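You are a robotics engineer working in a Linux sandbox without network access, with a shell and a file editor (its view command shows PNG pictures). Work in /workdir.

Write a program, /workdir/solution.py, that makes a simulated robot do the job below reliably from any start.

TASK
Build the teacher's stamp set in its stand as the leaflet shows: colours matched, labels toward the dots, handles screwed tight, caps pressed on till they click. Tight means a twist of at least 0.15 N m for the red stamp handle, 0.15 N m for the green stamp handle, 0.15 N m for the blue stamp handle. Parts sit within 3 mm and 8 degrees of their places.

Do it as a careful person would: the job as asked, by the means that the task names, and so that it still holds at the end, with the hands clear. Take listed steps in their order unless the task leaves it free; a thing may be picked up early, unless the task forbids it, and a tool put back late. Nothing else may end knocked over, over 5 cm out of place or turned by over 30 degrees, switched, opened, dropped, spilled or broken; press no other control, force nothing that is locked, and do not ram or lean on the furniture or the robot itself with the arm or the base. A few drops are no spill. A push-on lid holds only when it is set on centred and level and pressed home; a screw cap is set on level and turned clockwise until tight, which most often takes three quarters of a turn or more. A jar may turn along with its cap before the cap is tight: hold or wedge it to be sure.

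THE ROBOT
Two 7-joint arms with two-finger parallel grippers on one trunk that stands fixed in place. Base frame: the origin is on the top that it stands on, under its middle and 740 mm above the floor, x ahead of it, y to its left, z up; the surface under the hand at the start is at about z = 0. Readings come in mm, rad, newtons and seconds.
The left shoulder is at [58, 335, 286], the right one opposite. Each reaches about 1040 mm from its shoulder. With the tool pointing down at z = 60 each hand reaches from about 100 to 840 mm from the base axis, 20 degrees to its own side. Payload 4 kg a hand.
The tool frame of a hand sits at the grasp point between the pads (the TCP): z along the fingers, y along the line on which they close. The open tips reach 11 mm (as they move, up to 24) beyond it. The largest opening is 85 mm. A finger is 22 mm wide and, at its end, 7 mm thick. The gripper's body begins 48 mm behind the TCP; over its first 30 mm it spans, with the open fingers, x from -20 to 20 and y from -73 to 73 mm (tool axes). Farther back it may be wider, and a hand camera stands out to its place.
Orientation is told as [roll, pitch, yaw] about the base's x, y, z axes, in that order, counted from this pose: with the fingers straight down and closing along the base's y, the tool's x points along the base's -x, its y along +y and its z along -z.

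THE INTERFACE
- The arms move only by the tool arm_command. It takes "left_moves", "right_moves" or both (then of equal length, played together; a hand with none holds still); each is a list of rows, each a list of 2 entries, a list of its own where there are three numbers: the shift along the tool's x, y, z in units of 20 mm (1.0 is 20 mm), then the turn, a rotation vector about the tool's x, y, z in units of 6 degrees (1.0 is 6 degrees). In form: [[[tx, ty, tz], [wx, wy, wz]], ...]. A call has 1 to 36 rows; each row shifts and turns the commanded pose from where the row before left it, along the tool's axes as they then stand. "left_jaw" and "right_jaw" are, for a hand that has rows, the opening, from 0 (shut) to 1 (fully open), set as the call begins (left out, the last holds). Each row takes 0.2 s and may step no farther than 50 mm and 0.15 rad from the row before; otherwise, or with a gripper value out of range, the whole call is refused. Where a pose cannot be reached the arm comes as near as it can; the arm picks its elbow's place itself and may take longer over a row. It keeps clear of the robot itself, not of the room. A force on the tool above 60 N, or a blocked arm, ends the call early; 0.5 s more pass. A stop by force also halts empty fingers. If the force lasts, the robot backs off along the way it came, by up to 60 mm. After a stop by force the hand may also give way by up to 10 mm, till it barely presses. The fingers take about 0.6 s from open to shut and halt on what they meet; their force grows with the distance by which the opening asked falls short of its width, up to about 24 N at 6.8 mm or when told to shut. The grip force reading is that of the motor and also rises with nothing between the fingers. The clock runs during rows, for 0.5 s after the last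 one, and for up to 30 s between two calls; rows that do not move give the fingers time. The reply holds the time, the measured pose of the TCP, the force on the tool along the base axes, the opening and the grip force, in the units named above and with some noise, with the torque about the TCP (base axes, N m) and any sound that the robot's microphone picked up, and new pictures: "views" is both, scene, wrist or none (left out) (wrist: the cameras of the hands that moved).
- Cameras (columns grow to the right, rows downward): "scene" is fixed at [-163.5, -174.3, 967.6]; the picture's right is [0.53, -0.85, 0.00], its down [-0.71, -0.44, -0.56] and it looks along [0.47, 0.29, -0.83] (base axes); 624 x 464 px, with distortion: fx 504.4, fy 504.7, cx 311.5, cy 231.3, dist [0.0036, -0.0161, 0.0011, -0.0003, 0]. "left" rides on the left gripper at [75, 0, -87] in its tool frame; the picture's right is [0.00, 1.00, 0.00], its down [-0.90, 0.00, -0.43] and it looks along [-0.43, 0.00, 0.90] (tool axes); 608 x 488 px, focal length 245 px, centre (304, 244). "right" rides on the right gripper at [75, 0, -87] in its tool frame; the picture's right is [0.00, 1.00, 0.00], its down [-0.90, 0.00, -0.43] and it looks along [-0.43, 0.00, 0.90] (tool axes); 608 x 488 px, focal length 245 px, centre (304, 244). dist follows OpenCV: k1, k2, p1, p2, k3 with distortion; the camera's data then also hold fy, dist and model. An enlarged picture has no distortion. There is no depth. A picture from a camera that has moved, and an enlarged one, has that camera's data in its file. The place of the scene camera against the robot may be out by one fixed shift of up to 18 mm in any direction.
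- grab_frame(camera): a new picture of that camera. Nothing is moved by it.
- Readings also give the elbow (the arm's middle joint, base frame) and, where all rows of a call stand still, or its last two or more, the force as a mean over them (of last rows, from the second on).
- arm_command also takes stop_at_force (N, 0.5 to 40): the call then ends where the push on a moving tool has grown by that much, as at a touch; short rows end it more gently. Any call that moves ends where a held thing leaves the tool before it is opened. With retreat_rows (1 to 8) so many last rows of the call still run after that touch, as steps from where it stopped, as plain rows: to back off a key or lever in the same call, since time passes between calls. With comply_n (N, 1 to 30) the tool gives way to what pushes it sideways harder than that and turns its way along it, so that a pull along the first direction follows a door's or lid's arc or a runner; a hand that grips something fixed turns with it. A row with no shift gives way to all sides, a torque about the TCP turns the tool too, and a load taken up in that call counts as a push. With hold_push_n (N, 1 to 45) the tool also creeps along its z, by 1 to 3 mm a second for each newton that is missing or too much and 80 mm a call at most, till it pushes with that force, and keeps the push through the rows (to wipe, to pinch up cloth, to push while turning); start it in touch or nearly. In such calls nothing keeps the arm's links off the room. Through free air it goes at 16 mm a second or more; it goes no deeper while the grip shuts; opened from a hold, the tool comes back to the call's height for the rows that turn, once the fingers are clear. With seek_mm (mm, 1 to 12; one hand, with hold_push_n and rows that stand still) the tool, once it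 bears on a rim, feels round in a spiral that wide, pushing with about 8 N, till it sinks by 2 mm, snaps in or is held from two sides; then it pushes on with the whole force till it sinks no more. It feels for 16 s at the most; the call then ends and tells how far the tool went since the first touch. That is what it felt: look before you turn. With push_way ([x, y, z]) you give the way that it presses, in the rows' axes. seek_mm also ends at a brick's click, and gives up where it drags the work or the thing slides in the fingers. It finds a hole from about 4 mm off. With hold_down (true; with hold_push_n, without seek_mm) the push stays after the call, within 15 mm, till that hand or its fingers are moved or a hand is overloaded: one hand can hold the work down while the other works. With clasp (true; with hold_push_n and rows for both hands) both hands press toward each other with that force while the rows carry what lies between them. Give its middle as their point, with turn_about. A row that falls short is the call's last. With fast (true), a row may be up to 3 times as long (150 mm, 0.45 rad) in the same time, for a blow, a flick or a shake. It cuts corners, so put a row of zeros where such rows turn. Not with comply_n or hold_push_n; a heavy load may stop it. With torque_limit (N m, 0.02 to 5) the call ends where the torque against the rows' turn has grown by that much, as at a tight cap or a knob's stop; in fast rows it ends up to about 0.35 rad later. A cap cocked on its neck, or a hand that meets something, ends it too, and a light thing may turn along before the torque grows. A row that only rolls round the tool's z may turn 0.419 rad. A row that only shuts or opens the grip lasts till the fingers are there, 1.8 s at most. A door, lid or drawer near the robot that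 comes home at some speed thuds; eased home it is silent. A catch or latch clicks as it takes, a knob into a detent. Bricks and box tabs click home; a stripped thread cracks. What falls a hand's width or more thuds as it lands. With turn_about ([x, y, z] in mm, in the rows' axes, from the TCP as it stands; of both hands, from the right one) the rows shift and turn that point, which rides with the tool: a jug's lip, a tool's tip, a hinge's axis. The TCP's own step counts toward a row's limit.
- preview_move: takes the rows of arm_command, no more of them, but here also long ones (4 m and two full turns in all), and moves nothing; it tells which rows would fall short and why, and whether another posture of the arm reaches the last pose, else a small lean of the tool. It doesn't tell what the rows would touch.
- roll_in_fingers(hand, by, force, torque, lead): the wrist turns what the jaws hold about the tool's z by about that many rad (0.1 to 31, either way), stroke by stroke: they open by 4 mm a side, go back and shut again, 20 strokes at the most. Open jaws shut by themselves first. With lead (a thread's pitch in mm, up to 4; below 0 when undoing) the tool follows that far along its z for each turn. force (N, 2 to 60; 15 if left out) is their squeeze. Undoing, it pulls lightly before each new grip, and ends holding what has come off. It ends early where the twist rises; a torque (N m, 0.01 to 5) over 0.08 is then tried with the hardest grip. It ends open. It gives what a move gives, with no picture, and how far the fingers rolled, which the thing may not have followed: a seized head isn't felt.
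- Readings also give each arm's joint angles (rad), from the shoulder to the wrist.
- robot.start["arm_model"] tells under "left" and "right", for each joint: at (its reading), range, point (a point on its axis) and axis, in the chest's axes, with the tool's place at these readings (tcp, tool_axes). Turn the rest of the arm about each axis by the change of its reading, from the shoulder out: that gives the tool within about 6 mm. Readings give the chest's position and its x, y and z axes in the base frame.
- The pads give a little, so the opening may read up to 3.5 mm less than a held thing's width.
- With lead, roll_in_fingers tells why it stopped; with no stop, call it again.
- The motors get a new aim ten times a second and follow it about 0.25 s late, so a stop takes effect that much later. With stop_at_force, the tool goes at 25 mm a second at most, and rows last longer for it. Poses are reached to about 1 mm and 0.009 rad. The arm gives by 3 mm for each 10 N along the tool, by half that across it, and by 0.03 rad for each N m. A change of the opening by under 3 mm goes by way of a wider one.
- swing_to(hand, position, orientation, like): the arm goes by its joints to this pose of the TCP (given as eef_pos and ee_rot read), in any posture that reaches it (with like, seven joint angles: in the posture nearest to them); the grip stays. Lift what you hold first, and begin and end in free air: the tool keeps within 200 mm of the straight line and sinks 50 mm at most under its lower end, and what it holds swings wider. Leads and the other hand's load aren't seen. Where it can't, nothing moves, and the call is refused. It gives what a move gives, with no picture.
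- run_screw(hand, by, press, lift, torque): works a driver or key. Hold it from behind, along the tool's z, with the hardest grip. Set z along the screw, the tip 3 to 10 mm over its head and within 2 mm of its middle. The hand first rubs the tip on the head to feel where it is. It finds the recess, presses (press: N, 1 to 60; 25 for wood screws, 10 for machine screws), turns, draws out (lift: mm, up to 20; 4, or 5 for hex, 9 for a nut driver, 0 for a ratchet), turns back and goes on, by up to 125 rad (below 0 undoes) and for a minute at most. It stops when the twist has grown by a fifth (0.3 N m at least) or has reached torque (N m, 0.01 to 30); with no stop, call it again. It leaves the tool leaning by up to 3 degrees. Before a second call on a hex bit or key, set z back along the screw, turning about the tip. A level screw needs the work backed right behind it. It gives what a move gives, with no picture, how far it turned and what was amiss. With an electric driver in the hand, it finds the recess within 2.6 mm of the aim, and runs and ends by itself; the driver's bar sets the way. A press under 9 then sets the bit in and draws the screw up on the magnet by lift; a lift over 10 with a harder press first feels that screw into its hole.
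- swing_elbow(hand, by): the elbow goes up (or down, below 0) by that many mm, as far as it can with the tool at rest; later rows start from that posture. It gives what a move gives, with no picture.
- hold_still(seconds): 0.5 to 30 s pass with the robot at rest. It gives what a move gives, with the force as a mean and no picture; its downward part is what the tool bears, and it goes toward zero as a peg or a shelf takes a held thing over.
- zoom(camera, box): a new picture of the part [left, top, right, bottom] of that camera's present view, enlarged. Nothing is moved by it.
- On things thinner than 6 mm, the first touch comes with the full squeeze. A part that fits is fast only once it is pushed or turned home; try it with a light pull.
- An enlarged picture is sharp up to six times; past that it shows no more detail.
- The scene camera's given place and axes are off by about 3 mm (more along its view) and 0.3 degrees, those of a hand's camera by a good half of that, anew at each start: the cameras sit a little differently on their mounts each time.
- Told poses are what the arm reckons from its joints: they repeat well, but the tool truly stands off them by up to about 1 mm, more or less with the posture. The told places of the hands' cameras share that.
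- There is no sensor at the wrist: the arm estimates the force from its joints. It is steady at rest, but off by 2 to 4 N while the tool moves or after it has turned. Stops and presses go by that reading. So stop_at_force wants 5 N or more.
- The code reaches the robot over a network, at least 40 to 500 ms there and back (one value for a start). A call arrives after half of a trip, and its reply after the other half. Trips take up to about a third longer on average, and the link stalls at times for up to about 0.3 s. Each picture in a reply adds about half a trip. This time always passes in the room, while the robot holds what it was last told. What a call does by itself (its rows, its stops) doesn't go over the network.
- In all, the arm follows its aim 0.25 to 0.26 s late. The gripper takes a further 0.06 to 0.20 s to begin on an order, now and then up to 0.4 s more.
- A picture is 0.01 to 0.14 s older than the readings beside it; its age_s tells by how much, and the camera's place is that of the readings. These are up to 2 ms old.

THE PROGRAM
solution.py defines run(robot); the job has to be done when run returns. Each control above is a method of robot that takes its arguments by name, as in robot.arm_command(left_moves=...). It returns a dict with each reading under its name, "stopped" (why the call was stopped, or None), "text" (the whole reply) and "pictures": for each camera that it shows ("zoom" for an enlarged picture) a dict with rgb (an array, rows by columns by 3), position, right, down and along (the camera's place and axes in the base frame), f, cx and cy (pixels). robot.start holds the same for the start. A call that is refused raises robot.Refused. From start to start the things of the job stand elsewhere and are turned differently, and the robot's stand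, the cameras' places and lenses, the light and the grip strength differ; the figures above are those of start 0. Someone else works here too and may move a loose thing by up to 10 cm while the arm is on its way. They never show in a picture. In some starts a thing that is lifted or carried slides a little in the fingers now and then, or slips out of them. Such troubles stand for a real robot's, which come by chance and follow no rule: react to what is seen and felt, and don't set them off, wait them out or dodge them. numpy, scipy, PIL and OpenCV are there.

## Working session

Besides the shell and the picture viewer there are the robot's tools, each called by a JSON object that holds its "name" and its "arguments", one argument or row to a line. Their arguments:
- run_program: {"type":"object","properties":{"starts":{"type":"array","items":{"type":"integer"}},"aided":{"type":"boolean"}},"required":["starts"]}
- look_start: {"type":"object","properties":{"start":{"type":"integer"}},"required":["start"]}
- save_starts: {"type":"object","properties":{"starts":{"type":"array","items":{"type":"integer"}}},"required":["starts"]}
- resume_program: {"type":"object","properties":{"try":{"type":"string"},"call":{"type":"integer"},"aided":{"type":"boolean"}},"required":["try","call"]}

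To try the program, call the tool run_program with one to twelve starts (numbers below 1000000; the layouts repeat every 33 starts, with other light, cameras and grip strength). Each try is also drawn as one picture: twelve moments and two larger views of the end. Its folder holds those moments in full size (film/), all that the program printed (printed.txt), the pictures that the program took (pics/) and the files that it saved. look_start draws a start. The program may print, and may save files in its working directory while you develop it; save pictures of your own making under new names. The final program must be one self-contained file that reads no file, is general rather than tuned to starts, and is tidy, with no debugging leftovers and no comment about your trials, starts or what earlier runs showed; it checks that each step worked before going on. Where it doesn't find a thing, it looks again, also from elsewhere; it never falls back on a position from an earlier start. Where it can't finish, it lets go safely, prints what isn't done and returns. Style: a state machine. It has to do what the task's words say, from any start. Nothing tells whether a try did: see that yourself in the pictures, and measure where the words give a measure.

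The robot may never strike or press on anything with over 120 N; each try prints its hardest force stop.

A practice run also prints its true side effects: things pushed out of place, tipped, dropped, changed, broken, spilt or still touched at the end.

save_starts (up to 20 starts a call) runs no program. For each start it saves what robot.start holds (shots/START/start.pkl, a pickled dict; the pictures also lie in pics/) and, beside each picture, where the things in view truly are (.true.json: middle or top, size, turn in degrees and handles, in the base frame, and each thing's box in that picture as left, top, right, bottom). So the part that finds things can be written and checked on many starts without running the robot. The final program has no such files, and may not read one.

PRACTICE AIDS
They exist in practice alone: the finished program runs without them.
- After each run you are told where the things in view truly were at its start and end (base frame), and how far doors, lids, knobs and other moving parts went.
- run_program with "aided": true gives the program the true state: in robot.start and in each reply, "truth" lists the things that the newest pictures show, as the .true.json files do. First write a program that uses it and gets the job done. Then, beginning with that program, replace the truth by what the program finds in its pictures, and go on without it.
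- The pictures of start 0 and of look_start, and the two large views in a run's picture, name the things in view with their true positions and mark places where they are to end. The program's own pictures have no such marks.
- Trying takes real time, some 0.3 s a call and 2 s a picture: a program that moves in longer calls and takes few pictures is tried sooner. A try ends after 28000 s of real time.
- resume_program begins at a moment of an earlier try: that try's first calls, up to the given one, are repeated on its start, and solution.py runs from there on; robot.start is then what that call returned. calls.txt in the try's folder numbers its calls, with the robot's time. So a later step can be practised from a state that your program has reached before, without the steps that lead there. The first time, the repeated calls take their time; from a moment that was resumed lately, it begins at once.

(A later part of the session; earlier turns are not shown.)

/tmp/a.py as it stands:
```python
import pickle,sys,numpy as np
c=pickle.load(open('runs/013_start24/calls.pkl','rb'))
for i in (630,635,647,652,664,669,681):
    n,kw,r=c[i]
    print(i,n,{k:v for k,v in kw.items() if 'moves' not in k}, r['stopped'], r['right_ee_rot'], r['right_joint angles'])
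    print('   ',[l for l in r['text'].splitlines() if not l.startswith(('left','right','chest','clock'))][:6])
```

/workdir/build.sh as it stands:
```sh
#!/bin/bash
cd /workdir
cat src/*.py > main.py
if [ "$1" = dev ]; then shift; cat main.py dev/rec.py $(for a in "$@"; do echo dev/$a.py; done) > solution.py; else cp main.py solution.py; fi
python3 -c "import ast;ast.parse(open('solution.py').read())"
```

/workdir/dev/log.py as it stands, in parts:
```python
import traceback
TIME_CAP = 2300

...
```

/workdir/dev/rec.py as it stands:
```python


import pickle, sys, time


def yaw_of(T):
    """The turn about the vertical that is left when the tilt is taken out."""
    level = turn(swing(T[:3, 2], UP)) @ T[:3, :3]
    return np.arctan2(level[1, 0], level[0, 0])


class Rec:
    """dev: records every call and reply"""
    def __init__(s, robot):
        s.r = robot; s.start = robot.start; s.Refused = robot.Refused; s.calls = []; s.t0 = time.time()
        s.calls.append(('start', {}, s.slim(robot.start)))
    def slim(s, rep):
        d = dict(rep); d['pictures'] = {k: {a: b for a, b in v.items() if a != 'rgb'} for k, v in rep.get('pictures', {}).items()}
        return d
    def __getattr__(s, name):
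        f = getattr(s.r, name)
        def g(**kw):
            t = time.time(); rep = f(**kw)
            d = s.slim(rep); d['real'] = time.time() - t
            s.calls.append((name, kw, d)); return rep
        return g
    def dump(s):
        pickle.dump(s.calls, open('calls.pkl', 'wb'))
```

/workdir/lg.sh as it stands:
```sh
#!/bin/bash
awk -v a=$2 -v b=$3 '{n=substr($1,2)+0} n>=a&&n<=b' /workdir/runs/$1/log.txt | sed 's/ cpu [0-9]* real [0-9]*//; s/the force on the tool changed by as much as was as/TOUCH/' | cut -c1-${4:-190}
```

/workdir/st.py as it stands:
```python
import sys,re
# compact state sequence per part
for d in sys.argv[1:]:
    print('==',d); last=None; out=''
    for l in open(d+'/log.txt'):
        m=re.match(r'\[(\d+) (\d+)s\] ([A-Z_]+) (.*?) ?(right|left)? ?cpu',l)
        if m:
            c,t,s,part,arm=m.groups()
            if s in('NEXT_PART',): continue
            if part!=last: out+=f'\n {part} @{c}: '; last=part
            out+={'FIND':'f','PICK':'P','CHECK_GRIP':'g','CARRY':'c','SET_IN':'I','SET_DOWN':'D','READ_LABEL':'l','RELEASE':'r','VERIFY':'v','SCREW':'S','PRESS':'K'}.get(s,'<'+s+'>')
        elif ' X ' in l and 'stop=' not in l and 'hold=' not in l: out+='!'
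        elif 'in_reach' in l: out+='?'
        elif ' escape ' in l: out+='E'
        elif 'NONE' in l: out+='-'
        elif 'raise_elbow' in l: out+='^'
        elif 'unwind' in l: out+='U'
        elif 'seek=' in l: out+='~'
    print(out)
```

{"name": "run_program", "arguments": {
  "starts": [173],
  "aided": true
}}

```text
start 173: the program ran to its end; ended at 180 s after 82 calls; force stops 0; side effects: none; picture: runs/023_start173/film.png
truly, at the start (base frame, mm): stamp stand middle [412.0, 21.0, 15.0], turned 0.0 degrees; red stamp die middle [626.0, -138.0, 21.0], turned 78.0 degrees; red stamp mount middle [709.0, 120.0, 14.0], turned 33.0 degrees; green stamp die middle [697.0, -183.0, 21.0], turned -71.0 degrees; green stamp mount middle [545.0, -77.0, 10.0], turned 138.0 degrees; blue stamp die middle [768.0, -136.0, 21.0], turned 38.0 degrees; blue stamp mount middle [706.0, 49.0, 14.0], turned 99.0 degrees; small ink pad middle [200.0, 44.0, 19.0], turned -140.0 degrees; red stamp handle middle [165.0, 275.0, 14.0], turned 22.0 degrees; red picture cap middle [250.0, -127.0, 6.0], turned 175.0 degrees; green stamp handle middle [318.0, -122.0, 26.0], turned 51.0 degrees; green picture cap middle [572.0, 93.0, 6.0], turned -167.0 degrees; blue stamp handle middle [297.0, -29.0, 34.0], turned 163.0 degrees; stamp set leaflet middle [395.0, 280.0, 133.0], turned -7.0 degrees; handle board middle [200.0, 50.0, 10.0], turned 0.0 degrees; die tray middle [715.0, 55.0, 6.0], turned 90.0 degrees
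truly, at the end (base frame, mm): stamp stand middle [412.0, 21.0, 15.0], turned 0.0 degrees; red stamp die middle [626.0, -138.0, 21.0], turned 78.0 degrees; red stamp mount middle [709.0, 120.0, 14.0], turned 33.0 degrees; green stamp die middle [697.0, -183.0, 21.0], turned -71.0 degrees; green stamp mount middle [545.0, -77.0, 10.0], turned 138.0 degrees; blue stamp die middle [768.0, -136.0, 21.0], turned 38.0 degrees; blue stamp mount middle [706.0, 49.0, 14.0], turned 99.0 degrees; small ink pad middle [200.0, 44.0, 19.0], turned -140.0 degrees; red stamp handle middle [165.0, 275.0, 14.0], turned 22.0 degrees; red picture cap middle [250.0, -127.0, 6.0], turned 175.0 degrees; green stamp handle middle [318.0, -122.0, 26.0], turned 51.0 degrees; green picture cap middle [572.0, 93.0, 6.0], turned -167.0 degrees; blue stamp handle middle [297.0, -29.0, 34.0], turned 163.0 degrees; blue picture cap middle [61.0, 55.0, 6.0], turned -19.0 degrees; stamp set leaflet middle [395.0, 280.0, 133.0], turned -7.0 degrees
truly, parts that move: copier power switch turns from 0 (shut) to 50 (open) degrees: 50 at the start, 50 to 50 on the way, 50 at the end
The stamp set is built.
```

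```bash
cd /workdir; cat runs/023_start173/wind.txt; ./lg.sh 023_start173 48 90 200 | grep -v fit_stand; tail -1 runs/023_start173/log.txt
```

```text
at [378. -74. 172.] [ 1.39  0.55  1.04  1.86  2.6  -1.05 -2.96]  60
  -> [ 445. -262.  380.] [ 0.24  0.18  0.09  1.42 -0.02  1.54 -1.54]  68
at [64. 62. 97.] [ 2.03  0.55  0.66  2.02  2.63 -0.73 -2.9 ]  69
  -> [ 445. -262.  380.] [ 0.28  0.18  0.14  1.43 -0.02  1.54 -1.54]  75
refused it found no way there; nothing moved
at [404.   4. 166.] [ 1.15  0.59  0.6   1.61  2.78 -1.06 -2.71]  76
  -> [ 445. -262.  380.] [ 0.25  0.18  0.09  1.43 -0.02  1.54 -1.55]  82
[52 77s]    add_station at [ 648. -266.  433.]
[56 85s] CALIBRATE  left
[60 98s]    in_reach right NO goal [ 444. -262.  380.] right hand would fall short: row 10, 11, 12, 13, 14, 15 (row 10: joint 6, 7 at its end (1 is at the shoulder); short by 8.0 mm and 0.052 rad; ano
[61 98s]    in_reach right NO goal [ 444. -262.  380.] right hand would fall short: row 9, 10, 11, 12, 13, 14, 15 (row 9: joint 6, 7 at its end (1 is at the shoulder); short by 23.0 mm and 0.14 rad; a
[62 98s]    in_reach right NO goal [ 444. -262.  380.] right hand would fall short: row 8, 9, 10, 11, 12, 13, 14, 15, 16 (row 8: joint 6, 7 at its end (1 is at the shoulder); short by 16.0 mm and 0.08
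[62 98s]    route right NONE to [ 444. -262.  380.] lean [ 0. -0.  0.] twist -1.57
[63 98s]    escape right 8 to [ 414. -115.  430.] lean [ 0.33 -0.55  0.  ] twist -0.33
[65 105s]    raise_elbow r swing_elbow 30 j [ 1.85  0.28  1.51  1.91  2.75 -0.97 -3.05] elbow [  37. -210.  689.] want [  91. -307.  705.] 
[67 118s]    unwind r swing_to j [ 0.24  0.18  0.09  1.42 -0.02  1.54 -1.54] elbow [ 135. -317.  700.] want [ 135. -317.  700.] 
[69 127s]    in_reach right NO goal [ 444. -262.  380.] right hand would fall short: row 17, 18, 19, 20, 21, 22 (row 17: joint 6, 7 at its end (1 is at the shoulder); short by 5.0 mm and 0.017 rad; an
[70 127s]    in_reach right NO goal [ 444. -262.  380.] right hand would fall short: row 15, 16, 17, 18, 19, 20, 21, 22 (row 15: joint 6, 7 at its end (1 is at the shoulder); short by 33.0 mm and 0.15
[71 127s]    in_reach right NO goal [ 444. -262.  380.] right hand would fall short: row 14, 15, 16, 17, 18, 19, 20, 21, 22, 23 (row 14: joint 6, 7 at its end (1 is at the shoulder); short by 33.0 mm 
[71 127s]    route right NONE to [ 444. -262.  380.] lean [ 0. -0.  0.] twist -1.57
[72 127s]    escape right 14 to [ 388. -105.  430.] lean [ 0.02 -0.03  0.  ] twist 1.03
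[74 150s]    unwind r swing_to j [ 0.28  0.18  0.14  1.43 -0.02  1.54 -1.54] elbow [ 134. -314.  700.] want [ 135. -317.  700.] 
[76 161s]    in_reach right NO goal [ 444. -262.  380.] right hand would fall short: row 14, 15, 16, 17, 18, 19 (row 14: joint 6, 7 at its end (1 is at the shoulder); short by 13.0 mm and 0.087 rad; a
[77 161s]    in_reach right NO goal [ 444. -262.  380.] right hand would fall short: row 12, 13, 14, 15, 16, 17, 18, 19 (row 12: joint 6, 7 at its end (1 is at the shoulder); short by 20.0 mm and 0.15
[78 161s]    in_reach right NO goal [ 444. -262.  380.] right hand would fall short: row 10, 11, 12, 13, 14, 15, 16, 17, 18, 19 (row 10: joint 6, 7 at its end (1 is at the shoulder); short by 5.0 mm a
[78 161s]    route right NONE to [ 444. -262.  380.] lean [ 0. -0.  0.] twist -1.57
[79 161s]    escape right 9 to [500. -98. 430.] lean [ 0.26 -0.49  0.  ] twist 0.06
[81 180s]    unwind r swing_to j [ 0.25  0.18  0.09  1.43 -0.02  1.54 -1.55] elbow [ 135. -317.  700.] want [ 135. -317.  700.] 
[81 180s] END real 211
[81 180s] END real 211
```

```bash
cd /workdir; sed -i 's/^TIME_CAP = 2300/TIME_CAP = 2500/' dev/log.py; ./build.sh dev log; rm -rf src_v6; cp -r src src_v6; python3 -m pyflakes main.py 2>/dev/null
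```

```text
(no output)
```

{"name": "run_program", "arguments": {
  "starts": [206,221,227,199,228,201,203,211,214,220,229,204],
  "aided": true
}}

```text
start 206: the program ran to its end; ended at 1504 s after 745 calls; force stops 0; side effects: none; picture: runs/024_start206/film.png
truly, at the start (base frame, mm): stamp stand middle [412.0, 21.0, 15.0], turned 0.0 degrees; red stamp die middle [626.0, -138.0, 21.0], turned 78.0 degrees; red stamp mount middle [709.0, 120.0, 14.0], turned 33.0 degrees; green stamp die middle [697.0, -183.0, 21.0], turned -71.0 degrees; green stamp mount middle [545.0, -77.0, 10.0], turned 138.0 degrees; blue stamp die middle [768.0, -136.0, 21.0], turned 38.0 degrees; blue stamp mount middle [706.0, 49.0, 14.0], turned 99.0 degrees; small ink pad middle [200.0, 44.0, 19.0], turned -140.0 degrees; red picture cap middle [250.0, -127.0, 6.0], turned 175.0 degrees; green stamp handle middle [318.0, -122.0, 26.0], turned 51.0 degrees; green picture cap middle [572.0, 93.0, 6.0], turned -167.0 degrees; blue stamp handle middle [297.0, -29.0, 34.0], turned 163.0 degrees; blue picture cap middle [61.0, 55.0, 6.0], turned -19.0 degrees; stamp set leaflet middle [395.0, 280.0, 133.0], turned -7.0 degrees; handle board middle [200.0, 50.0, 10.0], turned 0.0 degrees; die tray middle [715.0, 55.0, 6.0], turned 90.0 degrees
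truly, at the end (base frame, mm): stamp stand middle [412.0, 21.0, 15.0], turned 0.0 degrees; red stamp mount middle [370.0, 73.0, 43.0], turned 1.0 degrees; green stamp mount middle [454.0, 73.0, 43.0], turned 1.0 degrees; blue stamp mount middle [370.0, -11.0, 43.0], turned 0.0 degrees; small ink pad middle [454.0, -20.0, 33.0], turned 90.0 degrees; red stamp handle middle [371.0, 72.0, 79.0], turned 50.0 degrees; red picture cap middle [371.0, 72.0, 105.0], turned 152.0 degrees; green stamp handle middle [454.0, 72.0, 79.0], turned 1.0 degrees; green picture cap middle [454.0, 72.0, 105.0], turned -134.0 degrees; blue stamp handle middle [370.0, -11.0, 79.0], turned 103.0 degrees; blue picture cap middle [370.0, -11.0, 105.0], turned -3.0 degrees; stamp set leaflet middle [412.0, 312.0, 133.0], turned -14.0 degrees
truly, parts that move: copier power switch turns from 0 (shut) to 50 (open) degrees: 50 at the start, 50 to 50 on the way, 50 at the end
The stamp set is built.

start 221: the program ran to its end; ended at 1556 s after 742 calls; force stops 0; side effects: none; picture: runs/024_start221/film.png
truly, at the start (base frame, mm): stamp stand middle [413.0, 69.0, 15.0], turned 170.0 degrees; red stamp die middle [579.0, 138.0, 21.0], turned -167.0 degrees; red stamp mount middle [606.0, -126.0, 10.0], turned -5.0 degrees; green stamp die middle [781.0, -106.0, 21.0], turned -8.0 degrees; green stamp mount middle [725.0, -33.0, 14.0], turned 3.0 degrees; blue stamp die middle [757.0, 132.0, 25.0], turned -134.0 degrees; blue stamp mount middle [571.0, 36.0, 10.0], turned 146.0 degrees; small ink pad middle [222.0, -78.0, 11.0], turned -176.0 degrees; red stamp handle middle [519.0, -104.0, 26.0], turned -56.0 degrees; red picture cap middle [136.0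, 264.0, 6.0], turned -51.0 degrees; green stamp handle middle [336.0, -100.0, 26.0], turned 70.0 degrees; green picture cap middle [271.0, 91.0, 14.0], turned 54.0 degrees; blue stamp handle middle [108.0, 107.0, 34.0], turned 78.0 degrees; blue picture cap middle [271.0, 155.0, 10.0], turned -40.0 degrees; stamp set leaflet middle [416.0, 295.0, 133.0], turned 1.0 degrees; handle board middle [200.0, 50.0, 10.0], turned 0.0 degrees
truly, at the end (base frame, mm): stamp stand middle [409.0, 68.0, 15.0], turned 169.0 degrees; red stamp mount middle [440.0, 8.0, 43.0], turned 169.0 degrees; green stamp mount middle [358.0, 25.0, 43.0], turned 169.0 degrees; blue stamp mount middle [456.0, 91.0, 43.0], turned 169.0 degrees; small ink pad middle [375.0, 116.0, 33.0], turned -101.0 degrees; red stamp handle middle [440.0, 8.0, 79.0], turned -130.0 degrees; red picture cap middle [440.0, 8.0, 105.0], turned -144.0 degrees; green stamp handle middle [358.0, 25.0, 79.0], turned 50.0 degrees; green picture cap middle [358.0, 25.0, 105.0], turned -38.0 degrees; blue stamp handle middle [456.0, 91.0, 79.0], turned -103.0 degrees; blue picture cap middle [456.0, 91.0, 105.0], turned 54.0 degrees; stamp set leaflet middle [416.0, 295.0, 133.0], turned 1.0 degrees
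truly, parts that move: copier power switch turns from 0 (shut) to 50 (open) degrees: 50 at the start, 50 to 50 on the way, 50 at the end
The stamp set is built.

start 227: the program ran to its end; ended at 1646 s after 708 calls; force stops 0; side effects: none; picture: runs/024_start227/film.png
truly, at the start (base frame, mm): stamp stand middle [230.0, 185.0, 15.0], turned -90.0 degrees; red stamp die middle [108.0, -197.0, 21.0], turned -102.0 degrees; red stamp mount middle [238.0, -1.0, 10.0], turned -92.0 degrees; green stamp die middle [317.0, 48.0, 21.0], turned 10.0 degrees; green stamp mount middle [6.0, -111.0, 10.0], turned 119.0 degrees; blue stamp die middle [267.0, -116.0, 25.0], turned 26.0 degrees; blue stamp mount middle [133.0, 35.0, 10.0], turned 93.0 degrees; small ink pad middle [167.0, 311.0, 19.0], turned 176.0 degrees; red stamp handle middle [358.0, 183.0, 26.0], turned -125.0 degrees; red picture cap middle [360.0, 242.0, 6.0], turned -43.0 degrees; green stamp handle middle [196.0, 477.0, 34.0], turned -159.0 degrees; green picture cap middle [237.0, 571.0, 6.0], turned -37.0 degrees; blue stamp handle middle [468.0, 410.0, 26.0], turned -169.0 degrees; blue picture cap middle [320.0, 576.0, 6.0], turned -131.0 degrees; stamp set leaflet middle [499.0, 149.0, 133.0], turned -91.0 degrees; die tray middle [255.0, -115.0, 6.0], turned 0.0 degrees
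truly, at the end (base frame, mm): stamp stand middle [231.0, 183.0, 15.0], turned -91.0 degrees; red stamp mount middle [284.0, 225.0, 43.0], turned -90.0 degrees; green stamp mount middle [283.0, 141.0, 43.0], turned -91.0 degrees; blue stamp mount middle [200.0, 226.0, 43.0], turned -90.0 degrees; small ink pad middle [190.0, 141.0, 33.0], turned -91.0 degrees; red stamp handle middle [284.0, 225.0, 79.0], turned -120.0 degrees; red picture cap middle [284.0, 225.0, 105.0], turned -133.0 degrees; green stamp handle middle [283.0, 141.0, 79.0], turned -172.0 degrees; green picture cap middle [283.0, 141.0, 105.0], turned -63.0 degrees; blue stamp handle middle [199.0, 226.0, 79.0], turned -27.0 degrees; blue picture cap middle [199.0, 226.0, 105.0], turned -77.0 degrees; blue printed t-shirt middle [315.0, -337.0, 37.0], its own corners (two of the hem, then the upper outer ends) [[235.0, -345.0, 6.0], [308.0, -329.0, 5.0], [361.0, -437.0, 5.0], [259.0, -267.0, 5.0]], the middle of its top edge [407.0, -361.0, 6.0], 20% lying open; shirt tub middle [320.0, -350.0, 45.0], turned -90.0 degrees; copier power switch middle [758.0, 460.0, 185.0], turned to 50.0 degrees (shut 0.0, open 50.0); handle board middle [250.0, 400.0, 10.0], turned -90.0 degrees; die tray middle [256.0, -116.0, 6.0], turned 0.0 degrees
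truly, parts that move: copier power switch turns from 0 (shut) to 50 (open) degrees: 50 at the start, 50 to 50 on the way, 50 at the end
The stamp set is built.

start 199: the program ran to its end; ended at 1843 s after 1176 calls; force stops 0; side effects: none; picture: runs/024_start199/film.png
truly, at the start (base frame, mm): stamp stand middle [324.0, 125.0, 15.0], turned 91.0 degrees; red stamp die middle [295.0, -220.0, 25.0], turned -84.0 degrees; red stamp mount middle [404.0, -188.0, 14.0], turned 100.0 degrees; green stamp die middle [184.0, -222.0, 21.0], turned 154.0 degrees; green stamp mount middle [122.0, -65.0, 10.0], turned -69.0 degrees; blue stamp die middle [428.0, -116.0, 25.0], turned -69.0 degrees; blue stamp mount middle [437.0, -21.0, 10.0], turned -43.0 degrees; small ink pad middle [274.0, 369.0, 19.0], turned 121.0 degrees; red stamp handle middle [472.0, 250.0, 16.0], turned 112.0 degrees; red picture cap middle [197.0, 307.0, 6.0], turned 89.0 degrees; green stamp handle middle [377.0, 254.0, 34.0], turned 45.0 degrees; green picture cap middle [444.0, 313.0, 11.0], turned 127.0 degrees; blue stamp handle middle [527.0, 468.0, 26.0], turned -61.0 degrees; stamp set leaflet middle [590.0, 110.0, 133.0], turned -90.0 degrees; die tray middle [355.0, -165.0, 6.0], turned 0.0 degrees; handle board middle [338.0, 337.0, 10.0], turned -81.0 degrees
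truly, at the end (base frame, mm): stamp stand middle [326.0, 123.0, 15.0], turned 89.0 degrees; red stamp die middle [273.0, 83.0, 43.0], turned -91.0 degrees; red stamp mount middle [274.0, 83.0, 44.0], turned 89.0 degrees; green stamp mount middle [273.0, 166.0, 44.0], turned 90.0 degrees; blue stamp mount middle [355.0, 80.0, 46.0], turned 89.0 degrees; small ink pad middle [274.0, 369.0, 19.0], turned 121.0 degrees; red stamp handle middle [160.0, 60.0, 26.0], turned -84.0 degrees; red picture cap middle [197.0, 307.0, 6.0], turned 89.0 degrees; green stamp handle middle [273.0, 167.0, 79.0], turned -15.0 degrees; blue stamp handle middle [348.0, 81.0, 80.0], turned -113.0 degrees; blue picture cap middle [142.0, 161.0, 6.0], turned -124.0 degrees; blue printed t-shirt middle [415.0, -387.0, 37.0], its own corners (two of the hem, then the upper outer ends) [[335.0, -395.0, 6.0], [408.0, -378.0, 5.0], [461.0, -487.0, 5.0], [359.0, -317.0, 5.0]], the middle of its top edge [507.0, -411.0, 6.0], 20% lying open; stamp set leaflet middle [407.0, 297.0, 82.0], turned -100.0 degrees; shirt tub middle [420.0, -400.0, 45.0], turned -90.0 degrees; die tray middle [344.0, -166.0, 6.0], turned 3.0 degrees; handle board middle [338.0, 337.0, 10.0], turned -81.0 degrees
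Not done: the red handle is not in its place; the blue cap is not in its place; the green cap is not in its place; the red cap is not in its place; the ink pad is not in its place.

start 228: the program ran to its end; ended at 1376 s after 689 calls; force stops 0; side effects: none; picture: runs/024_start228/film.png
truly, at the start (base frame, mm): stamp stand middle [330.0, 285.0, 15.0], turned -90.0 degrees; red stamp die middle [507.0, -91.0, 21.0], turned 11.0 degrees; red stamp mount middle [183.0, 63.0, 10.0], turned 37.0 degrees; green stamp die middle [387.0, 12.0, 25.0], turned -60.0 degrees; green stamp mount middle [377.0, 139.0, 10.0], turned -81.0 degrees; blue stamp die middle [244.0, 140.0, 21.0], turned 49.0 degrees; blue stamp mount middle [532.0, -27.0, 10.0], turned 71.0 degrees; small ink pad middle [239.0, 528.0, 16.0], turned 32.0 degrees; red stamp handle middle [308.0, 383.0, 28.0], turned 2.0 degrees; red picture cap middle [185.0, 452.0, 6.0], turned -77.0 degrees; green stamp handle middle [349.0, 667.0, 26.0], turned 98.0 degrees; green picture cap middle [420.0, 607.0, 11.0], turned -84.0 degrees; blue stamp handle middle [456.0, 403.0, 26.0], turned 76.0 degrees; blue picture cap middle [452.0, 300.0, 6.0], turned 98.0 degrees; die tray middle [355.0, -15.0, 6.0], turned 0.0 degrees; handle board middle [350.0, 500.0, 10.0], turned -90.0 degrees
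truly, at the end (base frame, mm): stamp stand middle [329.0, 280.0, 15.0], turned -89.0 degrees; red stamp mount middle [381.0, 322.0, 43.0], turned -89.0 degrees; green stamp mount middle [381.0, 238.0, 43.0], turned -89.0 degrees; blue stamp mount middle [297.0, 321.0, 43.0], turned -89.0 degrees; small ink pad middle [289.0, 238.0, 33.0], turned -89.0 degrees; red stamp handle middle [380.0, 323.0, 79.0], turned -62.0 degrees; red picture cap middle [380.0, 323.0, 105.0], turned -81.0 degrees; green stamp handle middle [381.0, 239.0, 79.0], turned -71.0 degrees; green picture cap middle [381.0, 239.0, 105.0], turned 165.0 degrees; blue stamp handle middle [297.0, 322.0, 79.0], turned 0.0 degrees; blue picture cap middle [297.0, 322.0, 105.0], turned 160.0 degrees; blue printed t-shirt middle [415.0, -237.0, 37.0], its own corners (two of the hem, then the upper outer ends) [[335.0, -245.0, 6.0], [408.0, -228.0, 5.0], [461.0, -337.0, 5.0], [359.0, -167.0, 5.0]], the middle of its top edge [507.0, -261.0, 6.0], 20% lying open; shirt tub middle [420.0, -250.0, 45.0], turned -90.0 degrees; handle board middle [350.0, 502.0, 10.0], turned -90.0 degrees
truly, parts that move: copier power switch turns from 0 (shut) to 50 (open) degrees: 50 at the start, 50 to 50 on the way, 50 at the end
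The stamp set is built.

start 201: the program ran to its end; ended at 1595 s after 821 calls; force stops 0; side effects: none; picture: runs/024_start201/film.png
truly, at the start (base frame, mm): stamp stand middle [276.0, 207.0, 15.0], turned -91.0 degrees; red stamp die middle [155.0, -152.0, 21.0], turned 86.0 degrees; red stamp mount middle [485.0, -84.0, 10.0], turned 3.0 degrees; green stamp die middle [285.0, 63.0, 21.0], turned -81.0 degrees; green stamp mount middle [246.0, -118.0, 14.0], turned 37.0 degrees; blue stamp die middle [248.0, -49.0, 25.0], turned 46.0 degrees; blue stamp mount middle [341.0, 72.0, 10.0], turned 94.0 degrees; small ink pad middle [190.0, 536.0, 17.0], turned 127.0 degrees; red stamp handle middle [187.0, 368.0, 26.0], turned -140.0 degrees; red picture cap middle [88.0, 254.0, 6.0], turned 5.0 degrees; green stamp handle middle [421.0, 371.0, 14.0], turned -91.0 degrees; green picture cap middle [175.0, 451.0, 6.0], turned 99.0 degrees; blue stamp handle middle [264.0, 593.0, 26.0], turned -20.0 degrees; blue picture cap middle [357.0, 622.0, 6.0], turned -137.0 degrees; die tray middle [299.0, -72.0, 6.0], turned 1.0 degrees; stamp set leaflet middle [546.0, 230.0, 133.0], turned -89.0 degrees
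truly, at the end (base frame, mm): stamp stand middle [278.0, 207.0, 15.0], turned -92.0 degrees; red stamp mount middle [331.0, 248.0, 43.0], turned -90.0 degrees; green stamp mount middle [329.0, 165.0, 43.0], turned -91.0 degrees; blue stamp mount middle [248.0, 251.0, 43.0], turned -90.0 degrees; small ink pad middle [238.0, 167.0, 33.0], turned -2.0 degrees; red stamp handle middle [332.0, 248.0, 79.0], turned 152.0 degrees; red picture cap middle [332.0, 248.0, 105.0], turned 9.0 degrees; green stamp handle middle [330.0, 164.0, 79.0], turned -74.0 degrees; green picture cap middle [330.0, 164.0, 105.0], turned -35.0 degrees; blue stamp handle middle [248.0, 250.0, 79.0], turned -94.0 degrees; blue picture cap middle [248.0, 250.0, 105.0], turned 163.0 degrees; blue printed t-shirt middle [365.0, -287.0, 37.0], its own corners (two of the hem, then the upper outer ends) [[285.0, -295.0, 6.0], [358.0, -279.0, 5.0], [411.0, -387.0, 5.0], [309.0, -217.0, 5.0]], the middle of its top edge [457.0, -311.0, 6.0], 20% lying open; shirt tub middle [370.0, -300.0, 45.0], turned -90.0 degrees; handle board middle [300.0, 450.0, 10.0], turned -90.0 degrees; stamp set leaflet middle [546.0, 230.0, 133.0], turned -89.0 degrees; copier power switch middle [808.0, 510.0, 185.0], turned to 50.0 degrees (shut 0.0, open 50.0)
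truly, parts that move: copier power switch turns from 0 (shut) to 50 (open) degrees: 50 at the start, 50 to 50 on the way, 50 at the end
The stamp set is built.

start 203: the program ran to its end; ended at 1234 s after 709 calls; force stops 0; side effects: none; picture: runs/024_start203/film.png
truly, at the start (base frame, mm): stamp stand middle [415.0, 7.0, 15.0], turned 1.0 degrees; red stamp die middle [770.0, 229.0, 21.0], turned -89.0 degrees; red stamp mount middle [581.0, -78.0, 10.0], turned -36.0 degrees; green stamp die middle [562.0, 42.0, 21.0], turned 111.0 degrees; green stamp mount middle [669.0, -149.0, 10.0], turned -70.0 degrees; blue stamp die middle [666.0, 18.0, 25.0], turned 27.0 degrees; blue stamp mount middle [548.0, 124.0, 10.0], turned -104.0 degrees; small ink pad middle [91.0, 232.0, 11.0], turned -22.0 degrees; red stamp handle middle [278.0, 51.0, 34.0], turned -23.0 degrees; red picture cap middle [221.0, 77.0, 14.0], turned 149.0 degrees; green stamp handle middle [264.0, -4.0, 34.0], turned -31.0 degrees; green picture cap middle [255.0, -116.0, 6.0], turned -123.0 degrees; blue stamp handle middle [87.0, -5.0, 16.0], turned 89.0 degrees; blue picture cap middle [189.0, -116.0, 6.0], turned -76.0 degrees; stamp set leaflet middle [469.0, 291.0, 133.0], turned 0.0 degrees; die tray middle [715.0, 55.0, 6.0], turned 90.0 degrees
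truly, at the end (base frame, mm): stamp stand middle [412.0, 8.0, 15.0], turned 2.0 degrees; red stamp mount middle [369.0, 59.0, 43.0], turned 2.0 degrees; green stamp mount middle [453.0, 61.0, 43.0], turned 3.0 degrees; blue stamp mount middle [370.0, -25.0, 43.0], turned 2.0 degrees; small ink pad middle [456.0, -31.0, 33.0], turned -178.0 degrees; red stamp handle middle [369.0, 59.0, 79.0], turned -66.0 degrees; red picture cap middle [369.0, 59.0, 105.0], turned 84.0 degrees; green stamp handle middle [453.0, 61.0, 79.0], turned -138.0 degrees; green picture cap middle [453.0, 61.0, 105.0], turned -104.0 degrees; blue stamp handle middle [371.0, -26.0, 79.0], turned 129.0 degrees; blue picture cap middle [371.0, -26.0, 105.0], turned -64.0 degrees; stamp set leaflet middle [469.0, 291.0, 133.0], turned 0.0 degrees
truly, parts that move: copier power switch turns from 0 (shut) to 50 (open) degrees: 50 at the start, 50 to 50 on the way, 50 at the end
The stamp set is built.

start 211: the program ran to its end; ended at 1300 s after 696 calls; force stops 0; side effects: none; picture: runs/024_start211/film.png
truly, at the start (base frame, mm): stamp stand middle [353.0, 149.0, 15.0], turned -179.0 degrees; red stamp die middle [113.0, -58.0, 21.0], turned 83.0 degrees; red stamp mount middle [564.0, -157.0, 10.0], turned 62.0 degrees; green stamp die middle [450.0, -89.0, 25.0], turned 167.0 degrees; green stamp mount middle [358.0, -151.0, 14.0], turned -73.0 degrees; blue stamp die middle [259.0, -119.0, 25.0], turned 86.0 degrees; blue stamp mount middle [179.0, -12.0, 10.0], turned 61.0 degrees; small ink pad middle [314.0, 571.0, 11.0], turned 157.0 degrees; red stamp handle middle [231.0, 108.0, 26.0], turned -58.0 degrees; red picture cap middle [193.0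, 322.0, 6.0], turned 44.0 degrees; green stamp handle middle [238.0, 240.0, 26.0], turned -84.0 degrees; green picture cap middle [323.0, 22.0, 6.0], turned -12.0 degrees; blue stamp handle middle [438.0, 264.0, 14.0], turned 180.0 degrees; blue picture cap middle [353.0, 331.0, 14.0], turned -3.0 degrees; die tray middle [355.0, -115.0, 6.0], turned 0.0 degrees; stamp set leaflet middle [595.0, 157.0, 133.0], turned -89.0 degrees
truly, at the end (base frame, mm): stamp stand middle [353.0, 149.0, 15.0], turned -179.0 degrees; red stamp mount middle [395.0, 97.0, 43.0], turned -180.0 degrees; green stamp mount middle [311.0, 96.0, 43.0], turned -179.0 degrees; blue stamp mount middle [394.0, 182.0, 43.0], turned -179.0 degrees; small ink pad middle [311.0, 188.0, 33.0], turned -180.0 degrees; red stamp handle middle [395.0, 97.0, 79.0], turned -144.0 degrees; red picture cap middle [395.0, 97.0, 105.0], turned -3.0 degrees; green stamp handle middle [311.0, 96.0, 79.0], turned -79.0 degrees; green picture cap middle [311.0, 96.0, 105.0], turned 92.0 degrees; blue stamp handle middle [394.0, 182.0, 79.0], turned 98.0 degrees; blue picture cap middle [394.0, 182.0, 105.0], turned -64.0 degrees; blue printed t-shirt middle [415.0, -337.0, 37.0], its own corners (two of the hem, then the upper outer ends) [[335.0, -345.0, 6.0], [408.0, -328.0, 5.0], [461.0, -437.0, 5.0], [359.0, -267.0, 5.0]], the middle of its top edge [507.0, -361.0, 6.0], 20% lying open; shirt tub middle [420.0, -350.0, 45.0], turned -90.0 degrees; handle board middle [353.0, 390.0, 10.0], turned -90.0 degrees; die tray middle [355.0, -115.0, 6.0], turned 0.0 degrees
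truly, parts that move: copier power switch turns from 0 (shut) to 50 (open) degrees: 50 at the start, 50 to 50 on the way, 50 at the end
The stamp set is built.

start 214: the program ran to its end; ended at 2248 s after 1170 calls; force stops 0; side effects: none; picture: runs/024_start214/film.png
truly, at the start (base frame, mm): stamp stand middle [426.0, 6.0, 15.0], turned 3.0 degrees; red stamp die middle [735.0, 260.0, 21.0], turned -21.0 degrees; red stamp mount middle [643.0, -93.0, 10.0], turned -2.0 degrees; green stamp die middle [728.0, 68.0, 25.0], turned 170.0 degrees; green stamp mount middle [735.0, 153.0, 14.0], turned 170.0 degrees; blue stamp die middle [812.0, -134.0, 21.0], turned 106.0 degrees; blue stamp mount middle [582.0, 86.0, 10.0], turned -66.0 degrees; small ink pad middle [221.0, -77.0, 11.0], turned 24.0 degrees; red stamp handle middle [119.0, -15.0, 34.0], turned -136.0 degrees; red picture cap middle [369.0, 134.0, 6.0], turned 160.0 degrees; green stamp handle middle [194.0, 23.0, 34.0], turned -47.0 degrees; green picture cap middle [121.0, 212.0, 6.0], turned -176.0 degrees; blue stamp handle middle [255.0, 171.0, 14.0], turned 150.0 degrees; blue picture cap middle [175.0, 106.0, 14.0], turned 77.0 degrees; stamp set leaflet middle [400.0, 291.0, 133.0], turned -3.0 degrees
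truly, at the end (base frame, mm): stamp stand middle [424.0, 5.0, 15.0], turned 3.0 degrees; red stamp mount middle [379.0, 56.0, 43.0], turned 3.0 degrees; green stamp mount middle [463.0, 61.0, 43.0], turned 4.0 degrees; blue stamp mount middle [384.0, -28.0, 43.0], turned 3.0 degrees; small ink pad middle [468.0, -32.0, 33.0], turned 93.0 degrees; red stamp handle middle [380.0, 55.0, 79.0], turned 160.0 degrees; red picture cap middle [380.0, 55.0, 105.0], turned 124.0 degrees; green stamp handle middle [463.0, 60.0, 79.0], turned -119.0 degrees; green picture cap middle [463.0, 60.0, 105.0], turned -115.0 degrees; blue stamp handle middle [384.0, -28.0, 79.0], turned -80.0 degrees; blue picture cap middle [384.0, -28.0, 105.0], turned 98.0 degrees; stamp set leaflet middle [400.0, 291.0, 133.0], turned -3.0 degrees
truly, parts that move: copier power switch turns from 0 (shut) to 50 (open) degrees: 50 at the start, 50 to 50 on the way, 50 at the end
The stamp set is built.

start 220: the program ran to its end; ended at 1403 s after 724 calls; force stops 0; side effects: none; picture: runs/024_start220/film.png
truly, at the start (base frame, mm): stamp stand middle [174.0, -171.0, 15.0], turned -89.0 degrees; red stamp die middle [234.0, -462.0, 25.0], turned 104.0 degrees; red stamp mount middle [161.0, -379.0, 14.0], turned -90.0 degrees; green stamp die middle [321.0, -256.0, 21.0], turned -122.0 degrees; green stamp mount middle [161.0, -450.0, 14.0], turned -82.0 degrees; blue stamp die middle [457.0, -472.0, 21.0], turned -116.0 degrees; blue stamp mount middle [309.0, -145.0, 10.0], turned 178.0 degrees; small ink pad middle [354.0, 61.0, 17.0], turned 170.0 degrees; red stamp handle middle [333.0, 153.0, 34.0], turned 107.0 degrees; red picture cap middle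 [312.0, 253.0, 6.0], turned -115.0 degrees; green stamp handle middle [417.0, 164.0, 26.0], turned 57.0 degrees; green picture cap middle [159.0, 155.0, 14.0], turned 31.0 degrees; blue stamp handle middle [283.0, 12.0, 34.0], turned 143.0 degrees; blue picture cap middle [194.0, -42.0, 6.0], turned -139.0 degrees; stamp set leaflet middle [490.0, -140.0, 133.0], turned -90.0 degrees; handle board middle [250.0, 100.0, 10.0], turned -90.0 degrees
truly, at the end (base frame, mm): stamp stand middle [171.0, -167.0, 15.0], turned -88.0 degrees; red stamp mount middle [222.0, -123.0, 43.0], turned -87.0 degrees; green stamp mount middle [226.0, -207.0, 43.0], turned -88.0 degrees; blue stamp mount middle [138.0, -125.0, 43.0], turned -87.0 degrees; small ink pad middle [132.0, -210.0, 33.0], turned 2.0 degrees; red stamp handle middle [222.0, -123.0, 79.0], turned -10.0 degrees; red picture cap middle [222.0, -123.0, 105.0], turned -133.0 degrees; green stamp handle middle [225.0, -208.0, 79.0], turned -72.0 degrees; green picture cap middle [225.0, -208.0, 105.0], turned -46.0 degrees; blue stamp handle middle [138.0, -126.0, 79.0], turned 137.0 degrees; blue picture cap middle [138.0, -126.0, 105.0], turned 162.0 degrees; stamp set leaflet middle [490.0, -140.0, 133.0], turned -90.0 degrees; die tray middle [254.0, -415.0, 6.0], turned 0.0 degrees
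truly, parts that move: copier power switch turns from 0 (shut) to 50 (open) degrees: 50 at the start, 50 to 50 on the way, 50 at the end
The stamp set is built.

start 229: the program ran to its end; ended at 1293 s after 622 calls; force stops 0; side effects: none; picture: runs/024_start229/film.png
truly, at the start (base frame, mm): stamp stand middle [330.0, 285.0, 15.0], turned -90.0 degrees; red stamp die middle [397.0, 26.0, 25.0], turned -171.0 degrees; red stamp mount middle [426.0, 148.0, 10.0], turned 146.0 degrees; green stamp die middle [198.0, 263.0, 21.0], turned 167.0 degrees; green stamp mount middle [296.0, 132.0, 10.0], turned 21.0 degrees; blue stamp die middle [415.0, -71.0, 25.0], turned -108.0 degrees; blue stamp mount middle [190.0, 59.0, 10.0], turned 158.0 degrees; small ink pad middle [339.0, 677.0, 11.0], turned -61.0 degrees; red stamp handle middle [447.0, 492.0, 20.0], turned -122.0 degrees; red picture cap middle [451.0, 364.0, 6.0], turned -110.0 degrees; green stamp handle middle [498.0, 619.0, 26.0], turned 127.0 degrees; green picture cap middle [351.0, 405.0, 14.0], turned -115.0 degrees; blue stamp handle middle [223.0, 439.0, 26.0], turned -127.0 degrees; blue picture cap middle [432.0, 672.0, 6.0], turned -45.0 degrees; die tray middle [355.0, -15.0, 6.0], turned 0.0 degrees; handle board middle [350.0, 500.0, 10.0], turned -90.0 degrees
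truly, at the end (base frame, mm): stamp stand middle [330.0, 284.0, 15.0], turned -90.0 degrees; red stamp mount middle [381.0, 327.0, 43.0], turned -90.0 degrees; green stamp mount middle [381.0, 242.0, 43.0], turned -90.0 degrees; blue stamp mount middle [298.0, 326.0, 43.0], turned -88.0 degrees; small ink pad middle [290.0, 243.0, 33.0], turned 180.0 degrees; red stamp handle middle [382.0, 326.0, 79.0], turned -142.0 degrees; red picture cap middle [382.0, 326.0, 105.0], turned -162.0 degrees; green stamp handle middle [382.0, 243.0, 79.0], turned 155.0 degrees; green picture cap middle [382.0, 243.0, 105.0], turned -101.0 degrees; blue stamp handle middle [298.0, 326.0, 79.0], turned 162.0 degrees; blue picture cap middle [298.0, 326.0, 105.0], turned -133.0 degrees; blue printed t-shirt middle [415.0, -237.0, 37.0], its own corners (two of the hem, then the upper outer ends) [[335.0, -245.0, 6.0], [408.0, -229.0, 5.0], [461.0, -337.0, 5.0], [359.0, -167.0, 5.0]], the middle of its top edge [507.0, -261.0, 6.0], 20% lying open; shirt tub middle [420.0, -250.0, 45.0], turned -90.0 degrees; handle board middle [350.0, 500.0, 10.0], turned -90.0 degrees
truly, parts that move: copier power switch turns from 0 (shut) to 50 (open) degrees: 50 at the start, 50 to 50 on the way, 50 at the end
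The stamp set is built.

start 204: the program ran to its end; ended at 1757 s after 866 calls; force stops 0; side effects: none; picture: runs/024_start204/film.png
truly, at the start (base frame, mm): stamp stand middle [243.0, 245.0, 15.0], turned -86.0 degrees; red stamp die middle [187.0, 88.0, 21.0], turned -4.0 degrees; red stamp mount middle [482.0, -103.0, 10.0], turned -125.0 degrees; green stamp die middle [391.0, 132.0, 21.0], turned -76.0 degrees; green stamp mount middle [290.0, 102.0, 10.0], turned -1.0 degrees; blue stamp die middle [60.0, -136.0, 21.0], turned -98.0 degrees; blue stamp mount middle [93.0, -53.0, 10.0], turned 169.0 degrees; small ink pad middle [222.0, 626.0, 11.0], turned 65.0 degrees; red stamp handle middle [405.0, 190.0, 26.0], turned 172.0 degrees; red picture cap middle [189.0, 381.0, 6.0], turned -106.0 degrees; green stamp handle middle [511.0, 472.0, 14.0], turned 112.0 degrees; blue stamp handle middle [216.0, 484.0, 34.0], turned -58.0 degrees; blue picture cap middle [431.0, 584.0, 6.0], turned 71.0 degrees; die tray middle [305.0, -65.0, 6.0], turned 0.0 degrees; stamp set leaflet middle [553.0, 220.0, 133.0], turned -90.0 degrees; handle board middle [300.0, 450.0, 10.0], turned -90.0 degrees
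truly, at the end (base frame, mm): stamp stand middle [244.0, 241.0, 15.0], turned -86.0 degrees; red stamp mount middle [293.0, 286.0, 43.0], turned -85.0 degrees; green stamp mount middle [298.0, 203.0, 43.0], turned -86.0 degrees; blue stamp mount middle [209.0, 281.0, 43.0], turned -86.0 degrees; small ink pad middle [207.0, 197.0, 33.0], turned -176.0 degrees; red stamp handle middle [293.0, 286.0, 79.0], turned 125.0 degrees; red picture cap middle [293.0, 286.0, 105.0], turned -100.0 degrees; green stamp handle middle [299.0, 203.0, 79.0], turned 156.0 degrees; green picture cap middle [299.0, 203.0, 105.0], turned 159.0 degrees; blue stamp handle middle [209.0, 281.0, 79.0], turned -48.0 degrees; blue picture cap middle [209.0, 281.0, 105.0], turned 42.0 degrees; blue printed t-shirt middle [365.0, -287.0, 37.0], its own corners (two of the hem, then the upper outer ends) [[285.0, -295.0, 6.0], [358.0, -278.0, 5.0], [411.0, -387.0, 5.0], [309.0, -217.0, 5.0]], the middle of its top edge [457.0, -311.0, 6.0], 20% lying open; shirt tub middle [370.0, -300.0, 45.0], turned -90.0 degrees; handle board middle [300.0, 450.0, 10.0], turned -90.0 degrees; stamp set leaflet middle [553.0, 220.0, 133.0], turned -90.0 degrees; copier power switch middle [808.0, 510.0, 185.0], turned to 50.0 degrees (shut 0.0, open 50.0)
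truly, parts that move: copier power switch turns from 0 (shut) to 50 (open) degrees: 50 at the start, 50 to 50 on the way, 50 at the end
The stamp set is built.
```

```bash
cd /workdir; python3 st.py runs/024_start199 runs/024_start214 runs/024_start204 | cut -c1-600; grep -n " X " runs/024_start199/log.txt | grep -v "stop=" | cut -c1-200 | head -30
```

```text
== runs/024_start199

  @0: <SURVEY><CALIBRATE>
 blue die @67: fPgcI~rv
 green die @99: fP^gcIrv
 red die @135: fPgDfPgcIrv
 blue mount @193: flPflPgcIrv
 green mount @254: flPgcI~rv
 red mount @295: fUlPgcIrv
 blue handle @335: fPgcISv
 green handle @371: f^PgcISv
 red handle @407: f^PgDfPgDfPgcccccDfPgcccccDfPgcccccDfPgcccccDfPgcccccDfPgcccccDfPgcccccDfPgcccccDfPgcccccDfPgcccccDfPgcccccDfPgcccccDfPgcccccDfPgcccccDfPgcccccDfPgcccccDfPgcccccDfPgcccccDf<FINISH><REPORT>
== runs/024_start214

  @0: <SURVEY>^^^^<CALIBRATE>^
 blue die @90: ffPgDfPgcI~rv
 green die @157: fPgDfPgcI!fPgDfPgcI~rv
 red die @271: fPgcI~rv
 blue mount @303: flPgcI~cI~cI~cI~cD<AUDIT>
 blue die @378: v
 blue mount @383: flPgcDflPgcI~cD<AUDIT>
 blue die @461: v
 blue mount @466: flPgcI~cD<AUDIT>
 blue die @506: v
 blue mount @511: flPgcI~rv
 green mount @549: flPgcI~rv
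 red mount @589: flPgcI~rv
 blue handle @629: fPgD^^f^PgD^fPgcISv
 green handle @729: ffPgDfPgcISv
 red handle @798: fPgcISv
 blue cap @832: f^PgcIK!v
 green cap @877: f^P^^gcIKv
 red cap @930: fP^^gc^IK!!vffPgD^fPgD^fP^^gD^fPgcIK!v
 ink pad @1122: fPgcI~rv
  @1156: <INSPECT><FINISH><REPORT>
== runs/024_start204

  @0: <SURVEY><CALIBRATE>
 blue die @74: fPgcDfPgc^I~rv
 green die @139: f^PgcI~rv
 red die @173: fPgDfPfffPgcI~rv
 blue mount @266: flPgc^Irv^
 green mount @313: flPgcI~rv
 red mount @351: flPgcI~rv
 blue handle @391: fPgDfPgcISv
 green handle @454: f^PgDfPgDfPgcISv
 red handle @546: f^PgcI~Sv
 blue cap @585: fPgcDfPgc^IK!v
 green cap @649: f^PgDfPgcIK!v
 red cap @712: fPgDfPgcIK!v
 ink pad @770: fPgcD!fPgcDfPgcI~rv
  @852: <INSPECT><FINISH><REPORT>
32:[93 148s]    move r X hold=9.0 seek=3.0 at [358.   81.   58.3] w 29.9 F [1.6, -1.5, 0.6] togoal [-2.7  0.3] h 23.4 it sank and bears again, or is held from two sides 
165:[286 445s]    move l X hold=9.0 seek=3.0 at [272.1 167.6  62.1] w 51.9 F [0.6, -1.9, 1.7] togoal [-0.7 -2.6] h 35.0 it sank and bears again, or is held from two sides 
```

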